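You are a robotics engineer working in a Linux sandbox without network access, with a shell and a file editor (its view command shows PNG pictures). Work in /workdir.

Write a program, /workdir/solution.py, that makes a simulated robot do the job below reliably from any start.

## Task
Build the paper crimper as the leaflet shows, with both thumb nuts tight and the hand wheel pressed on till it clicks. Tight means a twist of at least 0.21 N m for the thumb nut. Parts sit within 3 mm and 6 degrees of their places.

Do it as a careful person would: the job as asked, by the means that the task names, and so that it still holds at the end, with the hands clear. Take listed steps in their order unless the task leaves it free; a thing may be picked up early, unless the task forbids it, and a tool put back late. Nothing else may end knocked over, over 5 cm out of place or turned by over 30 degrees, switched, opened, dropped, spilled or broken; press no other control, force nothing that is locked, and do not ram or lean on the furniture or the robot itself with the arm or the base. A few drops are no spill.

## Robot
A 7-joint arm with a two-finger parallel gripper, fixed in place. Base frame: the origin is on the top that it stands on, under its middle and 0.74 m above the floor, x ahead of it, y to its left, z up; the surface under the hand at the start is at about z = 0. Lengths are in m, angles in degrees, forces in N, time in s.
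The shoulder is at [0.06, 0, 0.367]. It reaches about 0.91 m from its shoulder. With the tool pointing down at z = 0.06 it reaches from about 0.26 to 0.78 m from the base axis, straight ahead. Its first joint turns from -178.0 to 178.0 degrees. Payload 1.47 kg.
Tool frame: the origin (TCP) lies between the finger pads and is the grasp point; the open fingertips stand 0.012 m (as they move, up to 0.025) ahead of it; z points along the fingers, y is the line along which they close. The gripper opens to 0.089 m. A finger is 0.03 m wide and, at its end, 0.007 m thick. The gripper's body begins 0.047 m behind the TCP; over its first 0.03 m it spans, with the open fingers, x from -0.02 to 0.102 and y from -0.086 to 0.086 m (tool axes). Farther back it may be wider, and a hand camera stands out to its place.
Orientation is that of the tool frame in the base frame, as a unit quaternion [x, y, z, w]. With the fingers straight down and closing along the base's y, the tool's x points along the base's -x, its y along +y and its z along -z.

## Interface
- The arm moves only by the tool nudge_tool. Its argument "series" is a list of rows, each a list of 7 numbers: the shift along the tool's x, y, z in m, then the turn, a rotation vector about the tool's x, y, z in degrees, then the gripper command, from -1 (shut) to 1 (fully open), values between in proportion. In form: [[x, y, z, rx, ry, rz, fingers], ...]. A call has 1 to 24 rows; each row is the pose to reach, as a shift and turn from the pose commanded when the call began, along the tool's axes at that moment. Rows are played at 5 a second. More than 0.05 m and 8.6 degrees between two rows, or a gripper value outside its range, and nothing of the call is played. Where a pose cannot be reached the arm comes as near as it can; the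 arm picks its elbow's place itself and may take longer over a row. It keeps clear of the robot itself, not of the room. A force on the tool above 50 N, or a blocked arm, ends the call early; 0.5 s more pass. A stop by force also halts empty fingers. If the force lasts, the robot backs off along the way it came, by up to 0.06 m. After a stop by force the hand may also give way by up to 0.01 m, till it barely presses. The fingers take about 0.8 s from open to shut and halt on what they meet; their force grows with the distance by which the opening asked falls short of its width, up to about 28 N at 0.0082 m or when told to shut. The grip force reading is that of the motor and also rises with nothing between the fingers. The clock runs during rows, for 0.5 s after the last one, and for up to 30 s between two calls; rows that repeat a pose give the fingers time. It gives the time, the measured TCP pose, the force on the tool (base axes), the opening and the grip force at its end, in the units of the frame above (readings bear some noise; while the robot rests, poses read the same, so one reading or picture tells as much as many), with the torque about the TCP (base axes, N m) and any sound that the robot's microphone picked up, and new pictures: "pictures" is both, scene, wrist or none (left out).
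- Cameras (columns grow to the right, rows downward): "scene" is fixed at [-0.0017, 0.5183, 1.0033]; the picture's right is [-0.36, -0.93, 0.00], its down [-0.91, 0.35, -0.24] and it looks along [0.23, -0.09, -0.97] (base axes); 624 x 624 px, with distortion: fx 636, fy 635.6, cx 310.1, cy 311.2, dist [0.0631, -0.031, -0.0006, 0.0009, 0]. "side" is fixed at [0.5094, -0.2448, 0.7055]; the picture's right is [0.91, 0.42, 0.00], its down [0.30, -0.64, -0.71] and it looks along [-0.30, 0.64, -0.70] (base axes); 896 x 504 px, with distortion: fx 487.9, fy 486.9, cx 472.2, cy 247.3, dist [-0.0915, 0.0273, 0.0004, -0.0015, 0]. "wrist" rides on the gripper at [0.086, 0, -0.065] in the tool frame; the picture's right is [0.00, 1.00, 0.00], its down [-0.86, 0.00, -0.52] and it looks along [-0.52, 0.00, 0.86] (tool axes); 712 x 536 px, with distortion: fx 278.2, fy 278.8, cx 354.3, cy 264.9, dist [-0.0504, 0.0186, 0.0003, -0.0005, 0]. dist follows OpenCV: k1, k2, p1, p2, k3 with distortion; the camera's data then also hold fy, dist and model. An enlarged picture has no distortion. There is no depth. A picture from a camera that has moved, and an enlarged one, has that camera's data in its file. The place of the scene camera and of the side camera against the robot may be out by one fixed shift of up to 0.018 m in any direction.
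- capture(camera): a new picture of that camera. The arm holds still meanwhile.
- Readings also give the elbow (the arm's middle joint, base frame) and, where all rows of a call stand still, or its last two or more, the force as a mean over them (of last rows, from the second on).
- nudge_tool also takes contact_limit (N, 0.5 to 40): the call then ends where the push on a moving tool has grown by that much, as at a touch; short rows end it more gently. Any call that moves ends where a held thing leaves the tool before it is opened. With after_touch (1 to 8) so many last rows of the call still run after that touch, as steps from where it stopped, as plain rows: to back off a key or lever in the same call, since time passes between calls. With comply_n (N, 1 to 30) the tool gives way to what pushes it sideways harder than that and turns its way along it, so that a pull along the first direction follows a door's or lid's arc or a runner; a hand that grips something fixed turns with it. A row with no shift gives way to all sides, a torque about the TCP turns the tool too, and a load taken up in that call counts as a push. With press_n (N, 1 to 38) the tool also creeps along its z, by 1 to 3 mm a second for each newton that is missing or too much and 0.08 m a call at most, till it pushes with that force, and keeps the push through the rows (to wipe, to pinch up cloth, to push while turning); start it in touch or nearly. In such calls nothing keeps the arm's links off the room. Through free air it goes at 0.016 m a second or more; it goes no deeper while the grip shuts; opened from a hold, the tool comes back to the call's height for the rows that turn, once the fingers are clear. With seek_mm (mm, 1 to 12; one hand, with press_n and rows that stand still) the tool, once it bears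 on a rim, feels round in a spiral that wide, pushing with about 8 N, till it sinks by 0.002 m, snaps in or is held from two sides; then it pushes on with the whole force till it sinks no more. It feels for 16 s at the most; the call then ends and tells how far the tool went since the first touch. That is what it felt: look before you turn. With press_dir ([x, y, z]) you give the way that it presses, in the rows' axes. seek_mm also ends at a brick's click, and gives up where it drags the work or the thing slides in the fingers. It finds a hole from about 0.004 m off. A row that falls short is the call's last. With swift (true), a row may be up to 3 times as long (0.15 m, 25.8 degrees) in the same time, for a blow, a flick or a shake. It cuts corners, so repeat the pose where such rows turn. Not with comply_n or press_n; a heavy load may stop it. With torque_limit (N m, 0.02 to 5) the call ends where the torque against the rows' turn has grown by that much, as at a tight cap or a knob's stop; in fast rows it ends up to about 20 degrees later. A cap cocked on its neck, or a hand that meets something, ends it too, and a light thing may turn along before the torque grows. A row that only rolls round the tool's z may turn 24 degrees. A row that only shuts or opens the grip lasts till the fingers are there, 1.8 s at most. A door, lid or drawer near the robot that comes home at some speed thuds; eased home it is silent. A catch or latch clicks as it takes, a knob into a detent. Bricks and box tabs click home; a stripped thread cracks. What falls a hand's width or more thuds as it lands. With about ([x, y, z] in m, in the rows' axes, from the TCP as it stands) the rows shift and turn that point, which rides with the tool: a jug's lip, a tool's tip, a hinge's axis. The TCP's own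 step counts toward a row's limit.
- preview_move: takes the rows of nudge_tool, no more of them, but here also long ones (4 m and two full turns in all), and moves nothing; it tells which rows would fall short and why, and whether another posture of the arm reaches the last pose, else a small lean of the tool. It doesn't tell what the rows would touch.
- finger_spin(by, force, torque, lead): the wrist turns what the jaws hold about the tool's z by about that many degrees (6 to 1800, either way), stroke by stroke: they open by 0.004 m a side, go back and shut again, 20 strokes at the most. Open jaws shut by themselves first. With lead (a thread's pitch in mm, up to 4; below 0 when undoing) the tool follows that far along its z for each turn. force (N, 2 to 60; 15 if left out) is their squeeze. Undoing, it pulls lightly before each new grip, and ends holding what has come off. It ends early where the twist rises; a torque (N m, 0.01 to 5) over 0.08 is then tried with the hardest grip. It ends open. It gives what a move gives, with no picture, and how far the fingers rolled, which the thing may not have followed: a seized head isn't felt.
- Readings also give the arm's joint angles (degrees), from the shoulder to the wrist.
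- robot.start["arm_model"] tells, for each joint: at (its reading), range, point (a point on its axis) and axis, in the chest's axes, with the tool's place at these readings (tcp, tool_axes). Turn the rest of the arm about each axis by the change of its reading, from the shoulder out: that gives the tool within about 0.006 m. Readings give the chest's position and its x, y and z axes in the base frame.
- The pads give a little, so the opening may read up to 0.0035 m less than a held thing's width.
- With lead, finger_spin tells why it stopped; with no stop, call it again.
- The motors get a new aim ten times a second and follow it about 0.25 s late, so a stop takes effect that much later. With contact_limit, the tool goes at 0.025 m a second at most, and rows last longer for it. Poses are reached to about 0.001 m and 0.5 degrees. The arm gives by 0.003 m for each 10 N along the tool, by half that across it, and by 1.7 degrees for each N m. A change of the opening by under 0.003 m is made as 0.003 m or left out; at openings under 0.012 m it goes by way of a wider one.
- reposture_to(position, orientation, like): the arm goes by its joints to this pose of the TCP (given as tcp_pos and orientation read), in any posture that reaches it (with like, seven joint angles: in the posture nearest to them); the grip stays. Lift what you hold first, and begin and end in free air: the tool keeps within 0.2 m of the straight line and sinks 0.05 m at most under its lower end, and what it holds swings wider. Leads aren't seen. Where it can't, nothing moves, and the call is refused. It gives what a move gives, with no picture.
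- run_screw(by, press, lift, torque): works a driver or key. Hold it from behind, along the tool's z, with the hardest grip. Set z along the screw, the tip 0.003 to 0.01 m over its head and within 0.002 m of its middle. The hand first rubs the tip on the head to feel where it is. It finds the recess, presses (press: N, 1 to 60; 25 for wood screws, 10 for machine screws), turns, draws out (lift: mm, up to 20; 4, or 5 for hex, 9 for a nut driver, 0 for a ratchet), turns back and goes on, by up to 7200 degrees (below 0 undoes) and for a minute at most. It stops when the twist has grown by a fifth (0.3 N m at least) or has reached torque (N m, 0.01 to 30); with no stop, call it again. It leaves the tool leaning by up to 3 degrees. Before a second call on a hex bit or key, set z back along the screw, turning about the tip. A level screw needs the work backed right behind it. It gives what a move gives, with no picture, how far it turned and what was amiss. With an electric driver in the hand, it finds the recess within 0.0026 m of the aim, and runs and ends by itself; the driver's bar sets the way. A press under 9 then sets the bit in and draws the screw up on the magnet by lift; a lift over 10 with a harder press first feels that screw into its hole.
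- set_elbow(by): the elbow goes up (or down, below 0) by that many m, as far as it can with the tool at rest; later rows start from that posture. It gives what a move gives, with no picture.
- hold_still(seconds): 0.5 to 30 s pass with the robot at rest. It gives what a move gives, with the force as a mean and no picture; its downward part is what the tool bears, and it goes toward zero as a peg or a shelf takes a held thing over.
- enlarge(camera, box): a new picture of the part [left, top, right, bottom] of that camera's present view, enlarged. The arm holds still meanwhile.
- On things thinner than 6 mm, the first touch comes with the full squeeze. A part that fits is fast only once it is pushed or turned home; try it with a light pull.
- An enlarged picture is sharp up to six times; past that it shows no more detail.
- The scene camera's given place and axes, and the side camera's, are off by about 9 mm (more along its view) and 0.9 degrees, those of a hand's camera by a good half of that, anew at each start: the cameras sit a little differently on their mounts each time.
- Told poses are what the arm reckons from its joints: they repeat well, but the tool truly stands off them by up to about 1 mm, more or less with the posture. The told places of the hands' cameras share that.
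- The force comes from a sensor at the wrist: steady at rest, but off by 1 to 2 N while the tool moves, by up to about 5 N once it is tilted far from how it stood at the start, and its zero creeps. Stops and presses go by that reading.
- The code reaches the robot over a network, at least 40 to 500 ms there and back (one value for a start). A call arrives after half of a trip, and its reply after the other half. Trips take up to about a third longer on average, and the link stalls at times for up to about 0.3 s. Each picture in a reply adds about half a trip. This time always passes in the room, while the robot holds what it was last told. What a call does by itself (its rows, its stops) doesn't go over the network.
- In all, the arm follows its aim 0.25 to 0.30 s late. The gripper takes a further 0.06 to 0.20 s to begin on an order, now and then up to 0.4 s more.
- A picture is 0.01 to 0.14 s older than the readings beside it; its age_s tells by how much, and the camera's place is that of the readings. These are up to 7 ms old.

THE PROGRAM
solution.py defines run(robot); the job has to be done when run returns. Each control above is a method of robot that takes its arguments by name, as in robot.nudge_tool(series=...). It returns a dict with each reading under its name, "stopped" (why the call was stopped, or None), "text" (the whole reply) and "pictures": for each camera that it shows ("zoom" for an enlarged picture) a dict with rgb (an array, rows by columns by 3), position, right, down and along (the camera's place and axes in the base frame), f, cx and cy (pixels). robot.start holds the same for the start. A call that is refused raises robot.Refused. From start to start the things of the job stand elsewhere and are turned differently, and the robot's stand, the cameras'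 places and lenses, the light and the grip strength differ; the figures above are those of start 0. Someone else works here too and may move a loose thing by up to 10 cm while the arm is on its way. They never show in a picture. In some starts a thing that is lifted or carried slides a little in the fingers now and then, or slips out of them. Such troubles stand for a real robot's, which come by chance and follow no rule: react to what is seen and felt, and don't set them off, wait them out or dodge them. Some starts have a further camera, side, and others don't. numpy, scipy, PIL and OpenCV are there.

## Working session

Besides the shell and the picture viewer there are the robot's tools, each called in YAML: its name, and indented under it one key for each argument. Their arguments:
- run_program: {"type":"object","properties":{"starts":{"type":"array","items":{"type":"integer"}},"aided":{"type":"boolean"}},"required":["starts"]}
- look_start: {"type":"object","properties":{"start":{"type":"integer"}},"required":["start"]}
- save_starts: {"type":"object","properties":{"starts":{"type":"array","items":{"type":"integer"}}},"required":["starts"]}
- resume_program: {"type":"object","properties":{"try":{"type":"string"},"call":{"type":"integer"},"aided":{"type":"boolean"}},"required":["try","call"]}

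Start 0 reads:
clock: 0.0
tcp_pos: [0.0144, 0.4806, 0.3192]
orientation: [0.001, 1.0, 0.0, 0.0]
contact_force: [0.0, 0.0, 0.0]
ft_torque: [0.0, 0.0, 0.0]
opening: 0.0887
grip_force: 0.0
joint angles: [90.8, 3.0, 4.7, 114.7, -0.3, 62.3, -84.3]
elbow: [0.055, 0.068, 0.6569]
chest position: [-0.0003, 0.0001, 0.3668]
chest axes: [[1.0, -0.0004, 0.0], [0.0004, 1.0, 0.0], [0.0, 0.0, 1.0]]
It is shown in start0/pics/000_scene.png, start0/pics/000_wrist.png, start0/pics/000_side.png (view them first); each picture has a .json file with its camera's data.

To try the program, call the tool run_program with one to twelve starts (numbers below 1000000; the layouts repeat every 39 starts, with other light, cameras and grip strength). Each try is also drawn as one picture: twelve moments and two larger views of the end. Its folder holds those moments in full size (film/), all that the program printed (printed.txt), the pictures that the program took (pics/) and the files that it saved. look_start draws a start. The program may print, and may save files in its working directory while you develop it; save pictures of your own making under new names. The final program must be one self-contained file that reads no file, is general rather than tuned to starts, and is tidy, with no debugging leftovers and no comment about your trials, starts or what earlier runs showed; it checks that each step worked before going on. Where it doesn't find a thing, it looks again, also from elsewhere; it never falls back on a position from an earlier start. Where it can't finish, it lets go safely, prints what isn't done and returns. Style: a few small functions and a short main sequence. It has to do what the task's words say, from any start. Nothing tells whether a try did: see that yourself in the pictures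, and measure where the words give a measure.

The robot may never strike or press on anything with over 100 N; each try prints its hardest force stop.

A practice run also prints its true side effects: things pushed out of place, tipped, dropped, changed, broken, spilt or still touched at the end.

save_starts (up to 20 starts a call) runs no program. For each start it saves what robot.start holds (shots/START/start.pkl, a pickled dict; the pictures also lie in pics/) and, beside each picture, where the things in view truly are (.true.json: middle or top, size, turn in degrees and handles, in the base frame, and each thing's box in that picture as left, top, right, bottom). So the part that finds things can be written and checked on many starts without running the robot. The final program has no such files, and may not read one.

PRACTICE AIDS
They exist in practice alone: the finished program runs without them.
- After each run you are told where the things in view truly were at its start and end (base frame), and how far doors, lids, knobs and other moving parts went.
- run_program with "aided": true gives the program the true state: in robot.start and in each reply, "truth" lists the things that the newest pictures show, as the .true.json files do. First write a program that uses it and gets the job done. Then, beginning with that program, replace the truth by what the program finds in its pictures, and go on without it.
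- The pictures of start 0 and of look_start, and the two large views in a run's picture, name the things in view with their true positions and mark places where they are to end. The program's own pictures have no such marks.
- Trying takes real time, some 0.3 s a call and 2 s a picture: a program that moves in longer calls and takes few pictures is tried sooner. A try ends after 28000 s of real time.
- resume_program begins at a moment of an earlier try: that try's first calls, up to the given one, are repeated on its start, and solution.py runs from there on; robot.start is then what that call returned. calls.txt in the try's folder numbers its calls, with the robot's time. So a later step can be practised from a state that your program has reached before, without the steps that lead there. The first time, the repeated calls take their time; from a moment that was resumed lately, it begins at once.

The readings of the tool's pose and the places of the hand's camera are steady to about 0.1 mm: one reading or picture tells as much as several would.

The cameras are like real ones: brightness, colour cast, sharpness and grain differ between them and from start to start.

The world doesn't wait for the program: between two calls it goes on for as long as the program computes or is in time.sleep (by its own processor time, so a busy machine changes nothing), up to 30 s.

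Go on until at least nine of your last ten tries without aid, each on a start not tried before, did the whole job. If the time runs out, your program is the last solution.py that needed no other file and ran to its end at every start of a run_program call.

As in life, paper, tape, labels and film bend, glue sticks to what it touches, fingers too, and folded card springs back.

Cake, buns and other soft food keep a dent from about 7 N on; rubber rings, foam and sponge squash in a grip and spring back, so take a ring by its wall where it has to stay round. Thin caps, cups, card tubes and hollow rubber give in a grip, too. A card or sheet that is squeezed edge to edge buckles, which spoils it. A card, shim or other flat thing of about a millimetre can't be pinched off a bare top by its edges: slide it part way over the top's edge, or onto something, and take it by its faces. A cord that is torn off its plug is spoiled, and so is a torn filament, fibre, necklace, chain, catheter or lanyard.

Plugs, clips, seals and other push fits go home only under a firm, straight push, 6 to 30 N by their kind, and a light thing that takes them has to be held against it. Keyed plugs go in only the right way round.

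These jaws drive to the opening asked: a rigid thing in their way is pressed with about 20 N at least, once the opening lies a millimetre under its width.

```bash
cd /workdir; ls -laR . | head -50; cat start0/pics/*.json
```

```text
.:
total 16
drwxr-xr-x  4 agent agent 4096 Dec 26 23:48 .
drwxr-xr-x 22 root  root  4096 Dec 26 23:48 ..
drwxr-xr-x  2 agent agent 4096 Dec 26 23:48 pics
drwxr-xr-x  3 agent agent 4096 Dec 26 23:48 start0

./pics:
total 8
drwxr-xr-x 2 agent agent 4096 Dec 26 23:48 .
drwxr-xr-x 4 agent agent 4096 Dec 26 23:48 ..

./start0:
total 12
drwxr-xr-x 3 agent agent 4096 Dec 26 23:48 .
drwxr-xr-x 4 agent agent 4096 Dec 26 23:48 ..
drwxr-xr-x 2 agent agent 4096 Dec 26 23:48 pics

./start0/pics:
total 1792
drwxr-xr-x 2 agent agent   4096 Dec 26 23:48 .
drwxr-xr-x 3 agent agent   4096 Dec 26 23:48 ..
-rw-r--r-- 1 agent agent    277 Jan  1  1970 000_scene.json
-rw-r--r-- 1 agent agent 541287 Jan  1  1970 000_scene.png
-rw-r--r-- 1 agent agent    277 Jan  1  1970 000_side.json
-rw-r--r-- 1 agent agent 678029 Jan  1  1970 000_side.png
-rw-r--r-- 1 agent agent    275 Jan  1  1970 000_wrist.json
-rw-r--r-- 1 agent agent 587674 Jan  1  1970 000_wrist.png
{"position": [-0.0017, 0.5183, 1.0033], "right": [-0.3566, -0.9343, 0.0], "down": [-0.9066, 0.346, -0.2415], "along": [0.2256, -0.0861, -0.9704], "f": 636.0, "cx": 310.1, "cy": 311.2, "fy": 635.6, "dist": [0.0631, -0.031, -0.0006, 0.0009, 0], "model": "radial", "age_s": 0.049}{"position": [0.5094, -0.2448, 0.7055], "right": [0.9066, 0.4221, 0.0], "down": [0.2974, -0.6387, -0.7096], "along": [-0.2995, 0.6433, -0.7046], "f": 487.9, "cx": 472.2, "cy": 247.3, "fy": 486.9, "dist": [-0.0915, 0.0273, 0.0004, -0.0015, 0], "model": "radial", "age_s": 0.094}{"position": [-0.0725, 0.4818, 0.3847], "right": [0.0011, 1.0,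 -0.0014], "down": [0.856, -0.0002, 0.5169], "along": [0.5169, -0.0018, -0.856], "f": 278.2, "cx": 354.3, "cy": 264.9, "fy": 278.8, "dist": [-0.0504, 0.0186, 0.0003, -0.0005, 0], "model": "radial", "age_s": 0.044}
```

View /workdir/start0/pics/000_scene.png

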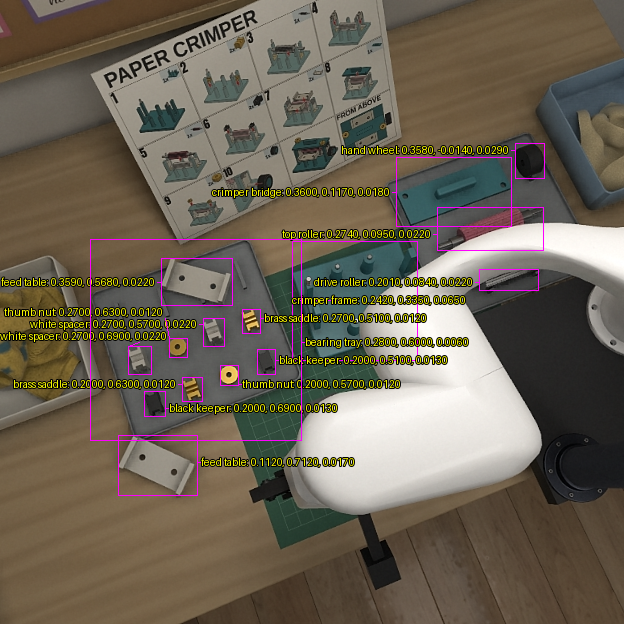

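View /workdir/start0/pics/000_wrist.png

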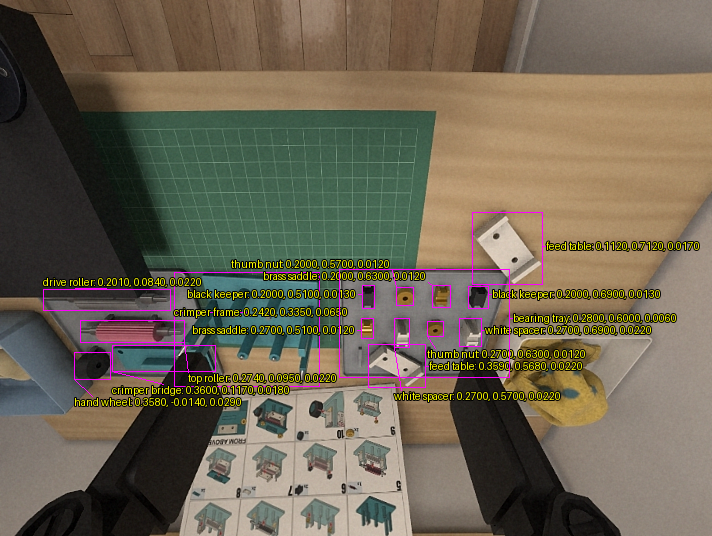

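View /workdir/start0/pics/000_side.png

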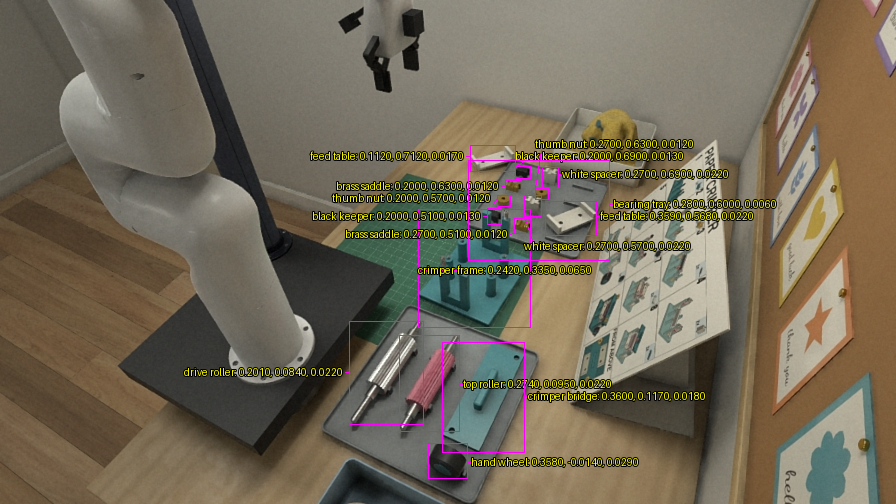

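save_starts:
  starts: [0,1,2,3,4,5,6,7,8,9,10,11,12,13,14,15,16,17,18,19]

```text
shots/0: start.pkl, pics/000_scene.true.json, pics/000_wrist.true.json, pics/000_side.true.json
shots/1: start.pkl, pics/000_scene.true.json, pics/000_wrist.true.json, pics/000_side.true.json
shots/2: start.pkl, pics/000_scene.true.json, pics/000_wrist.true.json, pics/000_side.true.json
shots/3: start.pkl, pics/000_scene.true.json, pics/000_wrist.true.json, pics/000_side.true.json
shots/4: start.pkl, pics/000_scene.true.json, pics/000_wrist.true.json, pics/000_side.true.json
shots/5: start.pkl, pics/000_scene.true.json, pics/000_wrist.true.json, pics/000_side.true.json
shots/6: start.pkl, pics/000_scene.true.json, pics/000_wrist.true.json, pics/000_side.true.json
shots/7: start.pkl, pics/000_scene.true.json, pics/000_wrist.true.json, pics/000_side.true.json
shots/8: start.pkl, pics/000_scene.true.json, pics/000_wrist.true.json, pics/000_side.true.json
shots/9: start.pkl, pics/000_scene.true.json, pics/000_wrist.true.json, pics/000_side.true.json
shots/10: start.pkl, pics/000_scene.true.json, pics/000_wrist.true.json, pics/000_side.true.json
shots/11: start.pkl, pics/000_scene.true.json, pics/000_wrist.true.json, pics/000_side.true.json
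shots/12: start.pkl, pics/000_scene.true.json, pics/000_wrist.true.json, pics/000_side.true.json
shots/13: start.pkl, pics/000_scene.true.json, pics/000_wrist.true.json, pics/000_side.true.json
shots/14: start.pkl, pics/000_scene.true.json, pics/000_wrist.true.json, pics/000_side.true.json
shots/15: start.pkl, pics/000_scene.true.json, pics/000_wrist.true.json, pics/000_side.true.json
shots/16: start.pkl, pics/000_scene.true.json, pics/000_wrist.true.json, pics/000_side.true.json
shots/17: start.pkl, pics/000_scene.true.json, pics/000_wrist.true.json, pics/000_side.true.json
shots/18: start.pkl, pics/000_scene.true.json, pics/000_wrist.true.json, pics/000_side.true.json
shots/19: start.pkl, pics/000_scene.true.json, pics/000_wrist.true.json, pics/000_side.true.json
```

look_start:
  start: 1

```text
clock: 0.0
tcp_pos: [0.1735, 0.3685, 0.29]
orientation: [-0.002, 1.0, -0.001, 0.0]
contact_force: [0.0, 0.0, 0.0]
ft_torque: [0.0, 0.0, 0.0]
opening: 0.0888
grip_force: 0.1
joint angles: [66.5, -13.5, 6.2, 137.4, 1.7, 56.1, -108.6]
elbow: [0.0481, -0.0141, 0.664]
chest position: [0.0001, -0.0001, 0.367]
chest axes: [[1.0, 0.0, 0.0], [0.0, 1.0, 0.0], [0.0, 0.0, 1.0]]
pictures: runs/002_start1/pics/000_scene.png, runs/002_start1/pics/000_wrist.png, runs/002_start1/pics/000_side.png
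```

```bash
cd /workdir; ls shots/0 shots/0/pics; cat shots/0/pics/000_scene.true.json; echo; python3 -c "
import pickle
d=pickle.load(open('shots/0/start.pkl','rb'))
for k,v in d.items():
    if k=='pictures':
        for c,p in v.items(): print(c,{a:(b if a!='rgb' else b.shape) for a,b in p.items()})
    else: print(k,v)
"; nproc; free -g; python3 -V; pip list 2>/dev/null
```

```text
shots/0:
pics
start.pkl

shots/0/pics:
000_scene.json
000_scene.png
000_scene.true.json
000_side.json
000_side.png
000_side.true.json
000_wrist.json
000_wrist.png
000_wrist.true.json
{"time_s": 0.0, "things": [{"name": "crimper frame", "centre": [0.242, 0.335, 0.065], "size": [0.184, 0.15, 0.129], "yaw": -94.0, "tilt": 0, "foot_top_z": [0.0, 0.129], "box": [292, 241, 417, 360]}, {"name": "brass saddle", "centre": [0.2, 0.63, 0.012], "size": [0.019, 0.032, 0.016], "yaw": -90.0, "tilt": 0, "foot_top_z": [0.004, 0.02], "box": [182, 377, 202, 401]}, {"name": "brass saddle", "centre": [0.27, 0.51, 0.012], "size": [0.019, 0.032, 0.016], "yaw": -90.0, "tilt": 0, "foot_top_z": [0.004, 0.02], "box": [242, 309, 260, 333]}, {"name": "white spacer", "centre": [0.27, 0.69, 0.022], "size": [0.019, 0.032, 0.036], "yaw": -90.0, "tilt": 0, "foot_top_z": [0.004, 0.041], "box": [128, 346, 151, 374]}, {"name": "white spacer", "centre": [0.27, 0.57, 0.022], "size": [0.019, 0.032, 0.036], "yaw": -90.0, "tilt": 0, "foot_top_z": [0.004, 0.041], "box": [203, 318, 224, 346]}, {"name": "black keeper", "centre": [0.2, 0.51, 0.013], "size": [0.019, 0.032, 0.019], "yaw": -90.0, "tilt": 0, "foot_top_z": [0.004, 0.023], "box": [257, 349, 275, 374]}, {"name": "black keeper", "centre": [0.2, 0.69, 0.013], "size": [0.019, 0.032, 0.019], "yaw": -90.0, "tilt": 0, "foot_top_z": [0.004, 0.023], "box": [144, 391, 165, 416]}, {"name":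 "drive roller", "centre": [0.201, 0.084, 0.022], "size": [0.036, 0.036, 0.206], "yaw": 180.0, "tilt": 90, "foot_top_z": [0.003, 0.041], "box": [479, 269, 538, 290]}, {"name": "top roller", "centre": [0.274, 0.095, 0.022], "size": [0.036, 0.036, 0.184], "yaw": 180.0, "tilt": 90, "foot_top_z": [0.003, 0.041], "box": [437, 207, 543, 250]}, {"name": "feed table", "centre": [0.359, 0.568, 0.022], "size": [0.1, 0.048, 0.02], "yaw": 54.0, "tilt": 0, "foot_top_z": [0.012, 0.032], "box": [161, 258, 232, 305]}, {"name": "feed table", "centre": [0.112, 0.712, 0.017], "size": [0.1, 0.048, 0.02], "yaw": 45.0, "tilt": 7, "foot_top_z": [0.0, 0.033], "box": [118, 435, 197, 495]}, {"name": "crimper bridge", "centre": [0.36, 0.117, 0.018], "size": [0.182, 0.06, 0.028], "yaw": -90.0, "tilt": 0, "foot_top_z": [0.004, 0.032], "box": [396, 157, 511, 226]}, {"name": "thumb nut", "centre": [0.27, 0.63, 0.012], "size": [0.028, 0.028, 0.015], "yaw": 180.0, "tilt": 0, "foot_top_z": [0.004, 0.019], "box": [169, 338, 187, 357]}, {"name": "thumb nut", "centre": [0.2, 0.57, 0.012], "size": [0.028, 0.028, 0.015], "yaw": 180.0, "tilt": 0, "foot_top_z": [0.004, 0.019], "box": [220, 365, 238, 385]}, {"name": "hand wheel", "centre": [0.358, -0.014, 0.029], "size": [0.05, 0.05, 0.026], "yaw": 180.0, "tilt": 90, "foot_top_z": [0.002, 0.056], "box": [515, 143, 544, 178]}, {"name": "bearing tray", "centre": [0.28, 0.6, 0.006], "size": [0.27, 0.25, 0.012], "yaw": -90.0, "tilt": 0, "foot_top_z": [0.0, 0.012], "box": [90, 239, 301, 440]}]}
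stopped None
text clock: 0.0
tcp_pos: [0.0144, 0.4806, 0.3192]
orientation: [0.001, 1.0, 0.0, 0.0]
contact_force: [0.0, 0.0, 0.0]
ft_torque: [0.0, 0.0, 0.0]
opening: 0.0887
grip_force: 0.0
joint angles: [90.8, 3.0, 4.7, 114.7, -0.3, 62.3, -84.3]
elbow: [0.055, 0.068, 0.6569]
chest position: [-0.0003, 0.0001, 0.3668]
chest axes: [[1.0, -0.0004, 0.0], [0.0004, 1.0, 0.0], [0.0, 0.0, 1.0]]
clock 0.0
tcp_pos [0.0144, 0.4806, 0.3192]
orientation [0.001, 1.0, 0.0, 0.0]
contact_force [0.0, 0.0, 0.0]
ft_torque [0.0, 0.0, 0.0]
opening 0.0887
grip_force 0.0
joint angles [90.8, 3.0, 4.7, 114.7, -0.3, 62.3, -84.3]
elbow [0.055, 0.068, 0.6569]
chest position [-0.0003, 0.0001, 0.3668]
chest axes [[1.0, -0.0004, 0.0], [0.0004, 1.0, 0.0], [0.0, 0.0, 1.0]]
scene {'position': array([-0.0017,  0.5183,  1.0033]), 'right': array([-0.3566, -0.9343,  0.    ]), 'down': array([-0.9066,  0.346 , -0.2415]), 'along': array([ 0.2256, -0.0861, -0.9704]), 'f': 636.0, 'cx': 310.1, 'cy': 311.2, 'fy': 635.6, 'dist': array([ 0.0631, -0.031 , -0.0006,  0.0009,  0.    ]), 'model': 'radial', 'age_s': 0.049, 'rgb': (624, 624, 3)}
wrist {'position': array([-0.0725,  0.4818,  0.3847]), 'right': array([ 0.0011,  1.    , -0.0014]), 'down': array([ 8.560e-01, -2.000e-04,  5.169e-01]), 'along': array([ 0.5169, -0.0018, -0.856 ]), 'f': 278.2, 'cx': 354.3, 'cy': 264.9, 'fy': 278.8, 'dist': array([-0.0504,  0.0186,  0.0003, -0.0005,  0.    ]), 'model': 'radial', 'age_s': 0.044, 'rgb': (536, 712, 3)}
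side {'position': array([ 0.5094, -0.2448,  0.7055]), 'right': array([0.9066, 0.4221, 0.    ]), 'down': array([ 0.2974, -0.6387, -0.7096]), 'along': array([-0.2995,  0.6433, -0.7046]), 'f': 487.9, 'cx': 472.2, 'cy': 247.3, 'fy': 486.9, 'dist': array([-0.0915,  0.0273,  0.0004, -0.0015,  0.    ]), 'model': 'radial', 'age_s': 0.094, 'rgb': (504, 896, 3)}
arm_model {'at': [90.83, 3.03, 4.69, 114.71, -0.25, 62.32, -84.34], 'range': [[-175.0, 175.0], [-116.0, 118.0], [-175.0, 175.0], [-3.0, 181.0], [-175.0, 175.0], [-95.0, 178.0], [-175.0, 175.0]], 'point': [[0.06, 0.0, 0.0], [0.06, 0.0, 0.0], [0.0598, 0.0155, 0.2926], [0.0547, 0.0677, 0.2899], [0.0217, 0.4053, 0.1991], [0.0217, 0.4053, 0.1991], [0.0143, 0.4808, 0.1021]], 'axis': [[0.0, 0.0, 1.0], [-0.9999, -0.0145, 0.0], [-0.0008, 0.0528, 0.9986], [-0.9954, -0.0961, 0.0043], [-0.087, 0.8809, -0.4652], [-0.9952, -0.0981, 0.0004], [-0.0004, -0.0008, -1.0]], 'slides': [False, False, False, False, False, False, False], 'tcp': [0.0142, 0.4807, -0.0477], 'tool_axes': [[-1.0, 0.0006, 0.0004], [0.0006, 1.0, -0.0008], [-0.0004, -0.0008, -1.0]]}
2
               total        used        free      shared  buff/cache   available
Mem:               3           0           3           0           0           3
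Swap:              0           0           0
Python 3.13.15
```

View /workdir/runs/002_start1/pics/000_scene.png

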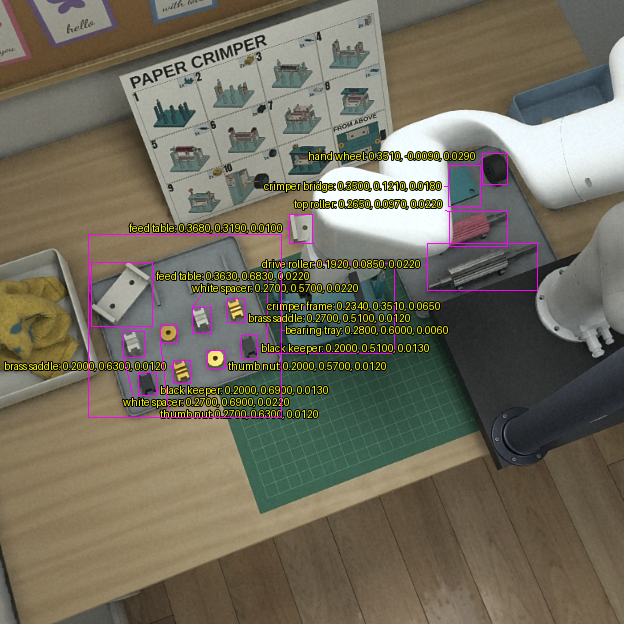

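View /workdir/runs/002_start1/pics/000_wrist.png

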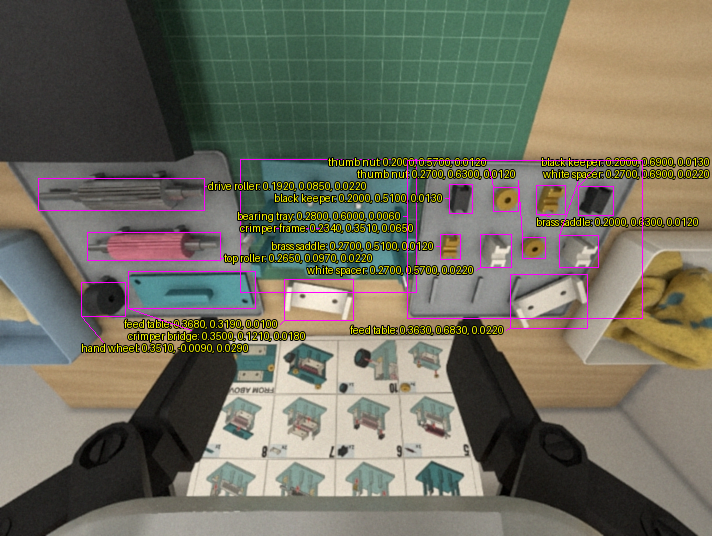

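save_starts:
  starts: [20,21,22,23,24,25,26,27,28,29,30,31,32,33,34,35,36,37,38,39]

```text
shots/20: start.pkl, pics/000_scene.true.json, pics/000_wrist.true.json, pics/000_side.true.json
shots/21: start.pkl, pics/000_scene.true.json, pics/000_wrist.true.json, pics/000_side.true.json
shots/22: start.pkl, pics/000_scene.true.json, pics/000_wrist.true.json, pics/000_side.true.json
shots/23: start.pkl, pics/000_scene.true.json, pics/000_wrist.true.json, pics/000_side.true.json
shots/24: start.pkl, pics/000_scene.true.json, pics/000_wrist.true.json, pics/000_side.true.json
shots/25: start.pkl, pics/000_scene.true.json, pics/000_wrist.true.json, pics/000_side.true.json
shots/26: start.pkl, pics/000_scene.true.json, pics/000_wrist.true.json, pics/000_side.true.json
shots/27: start.pkl, pics/000_scene.true.json, pics/000_wrist.true.json, pics/000_side.true.json
shots/28: start.pkl, pics/000_scene.true.json, pics/000_wrist.true.json, pics/000_side.true.json
shots/29: start.pkl, pics/000_scene.true.json, pics/000_wrist.true.json, pics/000_side.true.json
shots/30: start.pkl, pics/000_scene.true.json, pics/000_wrist.true.json, pics/000_side.true.json
shots/31: start.pkl, pics/000_scene.true.json, pics/000_wrist.true.json, pics/000_side.true.json
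shots/32: start.pkl, pics/000_scene.true.json, pics/000_wrist.true.json, pics/000_side.true.json
shots/33: start.pkl, pics/000_scene.true.json, pics/000_wrist.true.json, pics/000_side.true.json
shots/34: start.pkl, pics/000_scene.true.json, pics/000_wrist.true.json, pics/000_side.true.json
shots/35: start.pkl, pics/000_scene.true.json, pics/000_wrist.true.json, pics/000_side.true.json
shots/36: start.pkl, pics/000_scene.true.json, pics/000_wrist.true.json, pics/000_side.true.json
shots/37: start.pkl, pics/000_scene.true.json, pics/000_wrist.true.json, pics/000_side.true.json
shots/38: start.pkl, pics/000_scene.true.json, pics/000_wrist.true.json, pics/000_side.true.json
shots/39: start.pkl, pics/000_scene.true.json, pics/000_wrist.true.json, pics/000_side.true.json
```

```bash
cd /workdir; cat > tab.py <<'E'
import json,glob,pickle,sys
import numpy as np
from collections import defaultdict
allt={}
for s in range(40):
    T=[]
    for f in glob.glob(f'shots/{s}/pics/*.true.json'):
        for t in json.load(open(f))['things']:
            if not any(u['name']==t['name'] and u['centre']==t['centre'] for u in T): T.append(t)
    allt[s]=T
names=sorted({t['name'] for T in allt.values() for t in T})
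for n in names:
    print('==',n)
    for s,T in allt.items():
        print(s,[ (t['centre'],t['yaw'],t['tilt']) for t in T if t['name']==n], {tuple(t['size']) for t in T if t['name']==n})
for s in range(40):
    d=pickle.load(open(f'shots/{s}/start.pkl','rb'))
    print(s,d['tcp_pos'],list(d['pictures']),[(np.round(p['position'],2).tolist(),p['f'],p['rgb'].shape[:2]) for c,p in d['pictures'].items()])
E
python3 tab.py > tab.txt; wc tab.txt; grep -A41 '== crimper frame' tab.txt;  grep -A41 '== feed table' tab.txt; grep '==' tab.txt
```

```text
  573  6215 41930 tab.txt
== crimper frame
0 [([0.242, 0.335, 0.065], -94.0, 0)] {(0.184, 0.15, 0.129)}
1 [([0.234, 0.351, 0.065], -93.0, 0)] {(0.184, 0.15, 0.129)}
2 [([0.245, 0.334, 0.065], -94.0, 0)] {(0.184, 0.15, 0.129)}
3 [([0.241, 0.29, 0.065], -87.0, 0)] {(0.184, 0.15, 0.129)}
4 [([0.249, 0.335, 0.065], -91.0, 0)] {(0.184, 0.15, 0.129)}
5 [([0.229, 0.249, 0.065], -94.0, 0)] {(0.184, 0.15, 0.129)}
6 [([0.248, 0.237, 0.065], -91.0, 0)] {(0.184, 0.15, 0.129)}
7 [([0.249, 0.33, 0.065], -90.0, 0)] {(0.184, 0.15, 0.129)}
8 [([0.398, 0.079, 0.065], -129.0, 0)] {(0.184, 0.15, 0.129)}
9 [([0.239, 0.348, 0.065], -96.0, 0)] {(0.184, 0.15, 0.129)}
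10 [([0.243, 0.344, 0.065], -83.0, 0)] {(0.184, 0.15, 0.129)}
11 [([0.234, 0.288, 0.065], -95.0, 0)] {(0.184, 0.15, 0.129)}
12 [([0.242, 0.334, 0.065], -90.0, 0)] {(0.184, 0.15, 0.129)}
13 [([0.245, 0.345, 0.065], -90.0, 0)] {(0.184, 0.15, 0.129)}
14 [([0.263, 0.241, 0.065], -90.0, 0)] {(0.184, 0.15, 0.129)}
15 [([0.25, 0.336, 0.065], -85.0, 0)] {(0.184, 0.15, 0.129)}
16 [([0.262, 0.241, 0.065], -83.0, 0)] {(0.184, 0.15, 0.129)}
17 [([0.23, 0.3, 0.065], -87.0, 0)] {(0.184, 0.15, 0.129)}
18 [([0.255, 0.244, 0.065], -85.0, 0)] {(0.184, 0.15, 0.129)}
19 [([0.24, 0.352, 0.065], -88.0, 0)] {(0.184, 0.15, 0.129)}
20 [([0.265, 0.247, 0.065], -87.0, 0)] {(0.184, 0.15, 0.129)}
21 [([0.253, 0.296, 0.065], -84.0, 0)] {(0.184, 0.15, 0.129)}
22 [([0.237, 0.347, 0.065], -93.0, 0)] {(0.184, 0.15, 0.129)}
23 [([0.24, 0.35, 0.065], -92.0, 0)] {(0.184, 0.15, 0.129)}
24 [([0.247, 0.351, 0.065], -90.0, 0)] {(0.184, 0.15, 0.129)}
25 [([0.258, 0.296, 0.065], -86.0, 0)] {(0.184, 0.15, 0.129)}
26 [([0.245, 0.345, 0.065], -90.0, 0)] {(0.184, 0.15, 0.129)}
27 [([0.232, 0.335, 0.065], -91.0, 0)] {(0.184, 0.15, 0.129)}
28 [([0.264, 0.246, 0.065], -84.0, 0)] {(0.184, 0.15, 0.129)}
29 [([0.247, 0.344, 0.065], -85.0, 0)] {(0.184, 0.15, 0.129)}
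30 [([0.234, 0.342, 0.065], -88.0, 0)] {(0.184, 0.15, 0.129)}
31 [([0.407, 0.089, 0.065], -138.0, 0)] {(0.184, 0.15, 0.129)}
32 [([0.235, 0.247, 0.065], -89.0, 0)] {(0.184, 0.15, 0.129)}
33 [([0.233, 0.245, 0.065], -85.0, 0)] {(0.184, 0.15, 0.129)}
34 [([0.25, 0.338, 0.065], -86.0, 0)] {(0.184, 0.15, 0.129)}
35 [([0.226, 0.303, 0.065], -89.0, 0)] {(0.184, 0.15, 0.129)}
36 [([0.246, 0.295, 0.065], -92.0, 0)] {(0.184, 0.15, 0.129)}
37 [([0.25, 0.282, 0.065], -89.0, 0)] {(0.184, 0.15, 0.129)}
38 [([0.231, 0.344, 0.065], -98.0, 0)] {(0.184, 0.15, 0.129)}
39 [([0.242, 0.335, 0.065], -94.0, 0)] {(0.184, 0.15, 0.129)}
== crimper leaflet
== feed table
0 [([0.359, 0.568, 0.022], 54.0, 0), ([0.112, 0.712, 0.017], 45.0, 7)] {(0.1, 0.048, 0.02)}
1 [([0.363, 0.683, 0.022], -56.0, 0), ([0.368, 0.319, 0.01], 78.0, 0)] {(0.1, 0.048, 0.02)}
2 [([0.184, 0.766, 0.017], 104.0, 8), ([0.348, 0.504, 0.022], -108.0, 8)] {(0.1, 0.048, 0.02)}
3 [([0.374, 0.485, 0.022], 122.0, 0), ([0.453, 0.606, 0.016], -55.0, 7)] {(0.1, 0.048, 0.02)}
4 [([0.374, 0.47, 0.022], 99.0, 0), ([0.102, 0.607, 0.016], -35.0, 6)] {(0.1, 0.048, 0.02)}
5 [([0.159, 0.662, 0.017], -16.0, 11), ([0.398, 0.577, 0.022], 71.0, 0)] {(0.1, 0.048, 0.02)}
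6 [([0.435, 0.608, 0.019], 174.0, 10), ([0.36, 0.44, 0.022], -90.0, 0)] {(0.1, 0.048, 0.02)}
7 [([0.442, 0.682, 0.016], 57.0, 8), ([0.367, 0.527, 0.022], 94.0, 0)] {(0.1, 0.048, 0.02)}
8 [([0.572, 0.392, 0.017], 59.0, 11), ([0.625, 0.119, 0.022], -106.0, 0)] {(0.1, 0.048, 0.02)}
9 [([0.391, 0.406, 0.01], 78.0, 0), ([0.348, 0.536, 0.022], -90.0, 0)] {(0.1, 0.048, 0.02)}
10 [([0.412, 0.681, 0.02], -87.0, 24), ([0.35, 0.535, 0.022], -90.0, 0)] {(0.1, 0.048, 0.02)}
11 [([0.369, 0.618, 0.022], 165.0, 0), ([0.35, 0.485, 0.022], -90.0, 0)] {(0.1, 0.048, 0.02)}
12 [([0.383, 0.688, 0.022], 125.0, 0), ([0.35, 0.535, 0.022], -90.0, 0)] {(0.1, 0.048, 0.02)}
13 [([0.437, 0.631, 0.01], -86.0, 0), ([0.368, 0.509, 0.022], 130.0, 8)] {(0.1, 0.048, 0.02)}
14 [([0.124, 0.499, 0.017], -63.0, 9), ([0.381, 0.496, 0.022], -88.0, 0)] {(0.1, 0.048, 0.02)}
15 [([0.433, 0.617, 0.018], 3.0, 9), ([0.115, 0.611, 0.017], 160.0, 7)] {(0.1, 0.048, 0.02)}
16 [([0.41, 0.557, 0.021], 133.0, 13), ([0.381, 0.416, 0.022], -63.0, 0)] {(0.1, 0.048, 0.02)}
17 [([0.367, 0.63, 0.022], 127.0, 0), ([0.352, 0.497, 0.022], 104.0, 0)] {(0.1, 0.048, 0.02)}
18 [([0.342, 0.565, 0.022], -91.0, 0), ([0.446, 0.53, 0.016], -152.0, 7)] {(0.1, 0.048, 0.02)}
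19 [([0.339, 0.607, 0.022], -101.0, 0), ([0.374, 0.425, 0.017], 84.0, 8)] {(0.1, 0.048, 0.02)}
20 [([0.443, 0.525, 0.017], -161.0, 7), ([0.35, 0.435, 0.022], -90.0, 0)] {(0.1, 0.048, 0.02)}
21 [([0.383, 0.606, 0.022], -42.0, 0), ([0.35, 0.485, 0.022], -90.0, 0)] {(0.1, 0.048, 0.02)}
22 [([0.418, 0.659, 0.02], -2.0, 11), ([0.361, 0.534, 0.022], 91.0, 0)] {(0.1, 0.048, 0.02)}
23 [([0.431, 0.661, 0.017], -112.0, 11), ([0.397, 0.515, 0.022], 90.0, 0)] {(0.1, 0.048, 0.02)}
24 [([0.382, 0.646, 0.022], -160.0, 0), ([0.35, 0.535, 0.022], -90.0, 0)] {(0.1, 0.048, 0.02)}
25 [([0.365, 0.572, 0.022], -171.0, 0), ([0.39, 0.377, 0.017], -77.0, 8)] {(0.1, 0.048, 0.02)}
26 [([0.35, 0.665, 0.022], -90.0, 0), ([0.38, 0.432, 0.018], -65.0, 8)] {(0.1, 0.048, 0.02)}
27 [([0.442, 0.659, 0.016], 87.0, 16), ([0.357, 0.529, 0.022], -93.0, 0)] {(0.1, 0.048, 0.02)}
28 [([0.389, 0.571, 0.022], 46.0, 0), ([0.35, 0.435, 0.022], -90.0, 0)] {(0.1, 0.048, 0.02)}
29 [([0.423, 0.673, 0.017], 93.0, 17), ([0.366, 0.552, 0.022], -13.0, 0)] {(0.1, 0.048, 0.02)}
30 [([0.439, 0.678, 0.019], 60.0, 11), ([0.141, 0.606, 0.01], -90.0, 0)] {(0.1, 0.048, 0.02)}
31 [([0.764, 0.219, 0.022], 114.0, 0), ([0.662, 0.165, 0.022], 71.0, 0)] {(0.1, 0.048, 0.02)}
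32 [([0.361, 0.567, 0.022], -91.0, 0), ([0.358, 0.437, 0.022], -91.0, 0)] {(0.1, 0.048, 0.02)}
33 [([0.436, 0.56, 0.018], 136.0, 8), ([0.331, 0.54, 0.021], 82.0, 8)] {(0.1, 0.048, 0.02)}
34 [([0.355, 0.667, 0.022], -90.0, 0), ([0.424, 0.689, 0.018], 90.0, 20)] {(0.1, 0.048, 0.02)}
35 [([0.439, 0.634, 0.017], -62.0, 9), ([0.122, 0.582, 0.016], 75.0, 10)] {(0.1, 0.048, 0.02)}
36 [([0.35, 0.615, 0.022], -90.0, 0), ([0.449, 0.598, 0.017], -171.0, 7)] {(0.1, 0.048, 0.02)}
37 [([0.395, 0.631, 0.022], -114.0, 0), ([0.384, 0.47, 0.022], -85.0, 0)] {(0.1, 0.048, 0.02)}
38 [([0.168, 0.783, 0.01], -178.0, 0), ([0.424, 0.672, 0.019], -4.0, 10)] {(0.1, 0.048, 0.02)}
39 [([0.359, 0.568, 0.022], 54.0, 0), ([0.112, 0.712, 0.017], 45.0, 7)] {(0.1, 0.048, 0.02)}
== hand wheel
== bearing tray
== black keeper
== brass saddle
== crimper bridge
== crimper frame
== crimper leaflet
== drive roller
== feed table
== hand wheel
== roller tray
== thumb nut
== top roller
== white spacer
```

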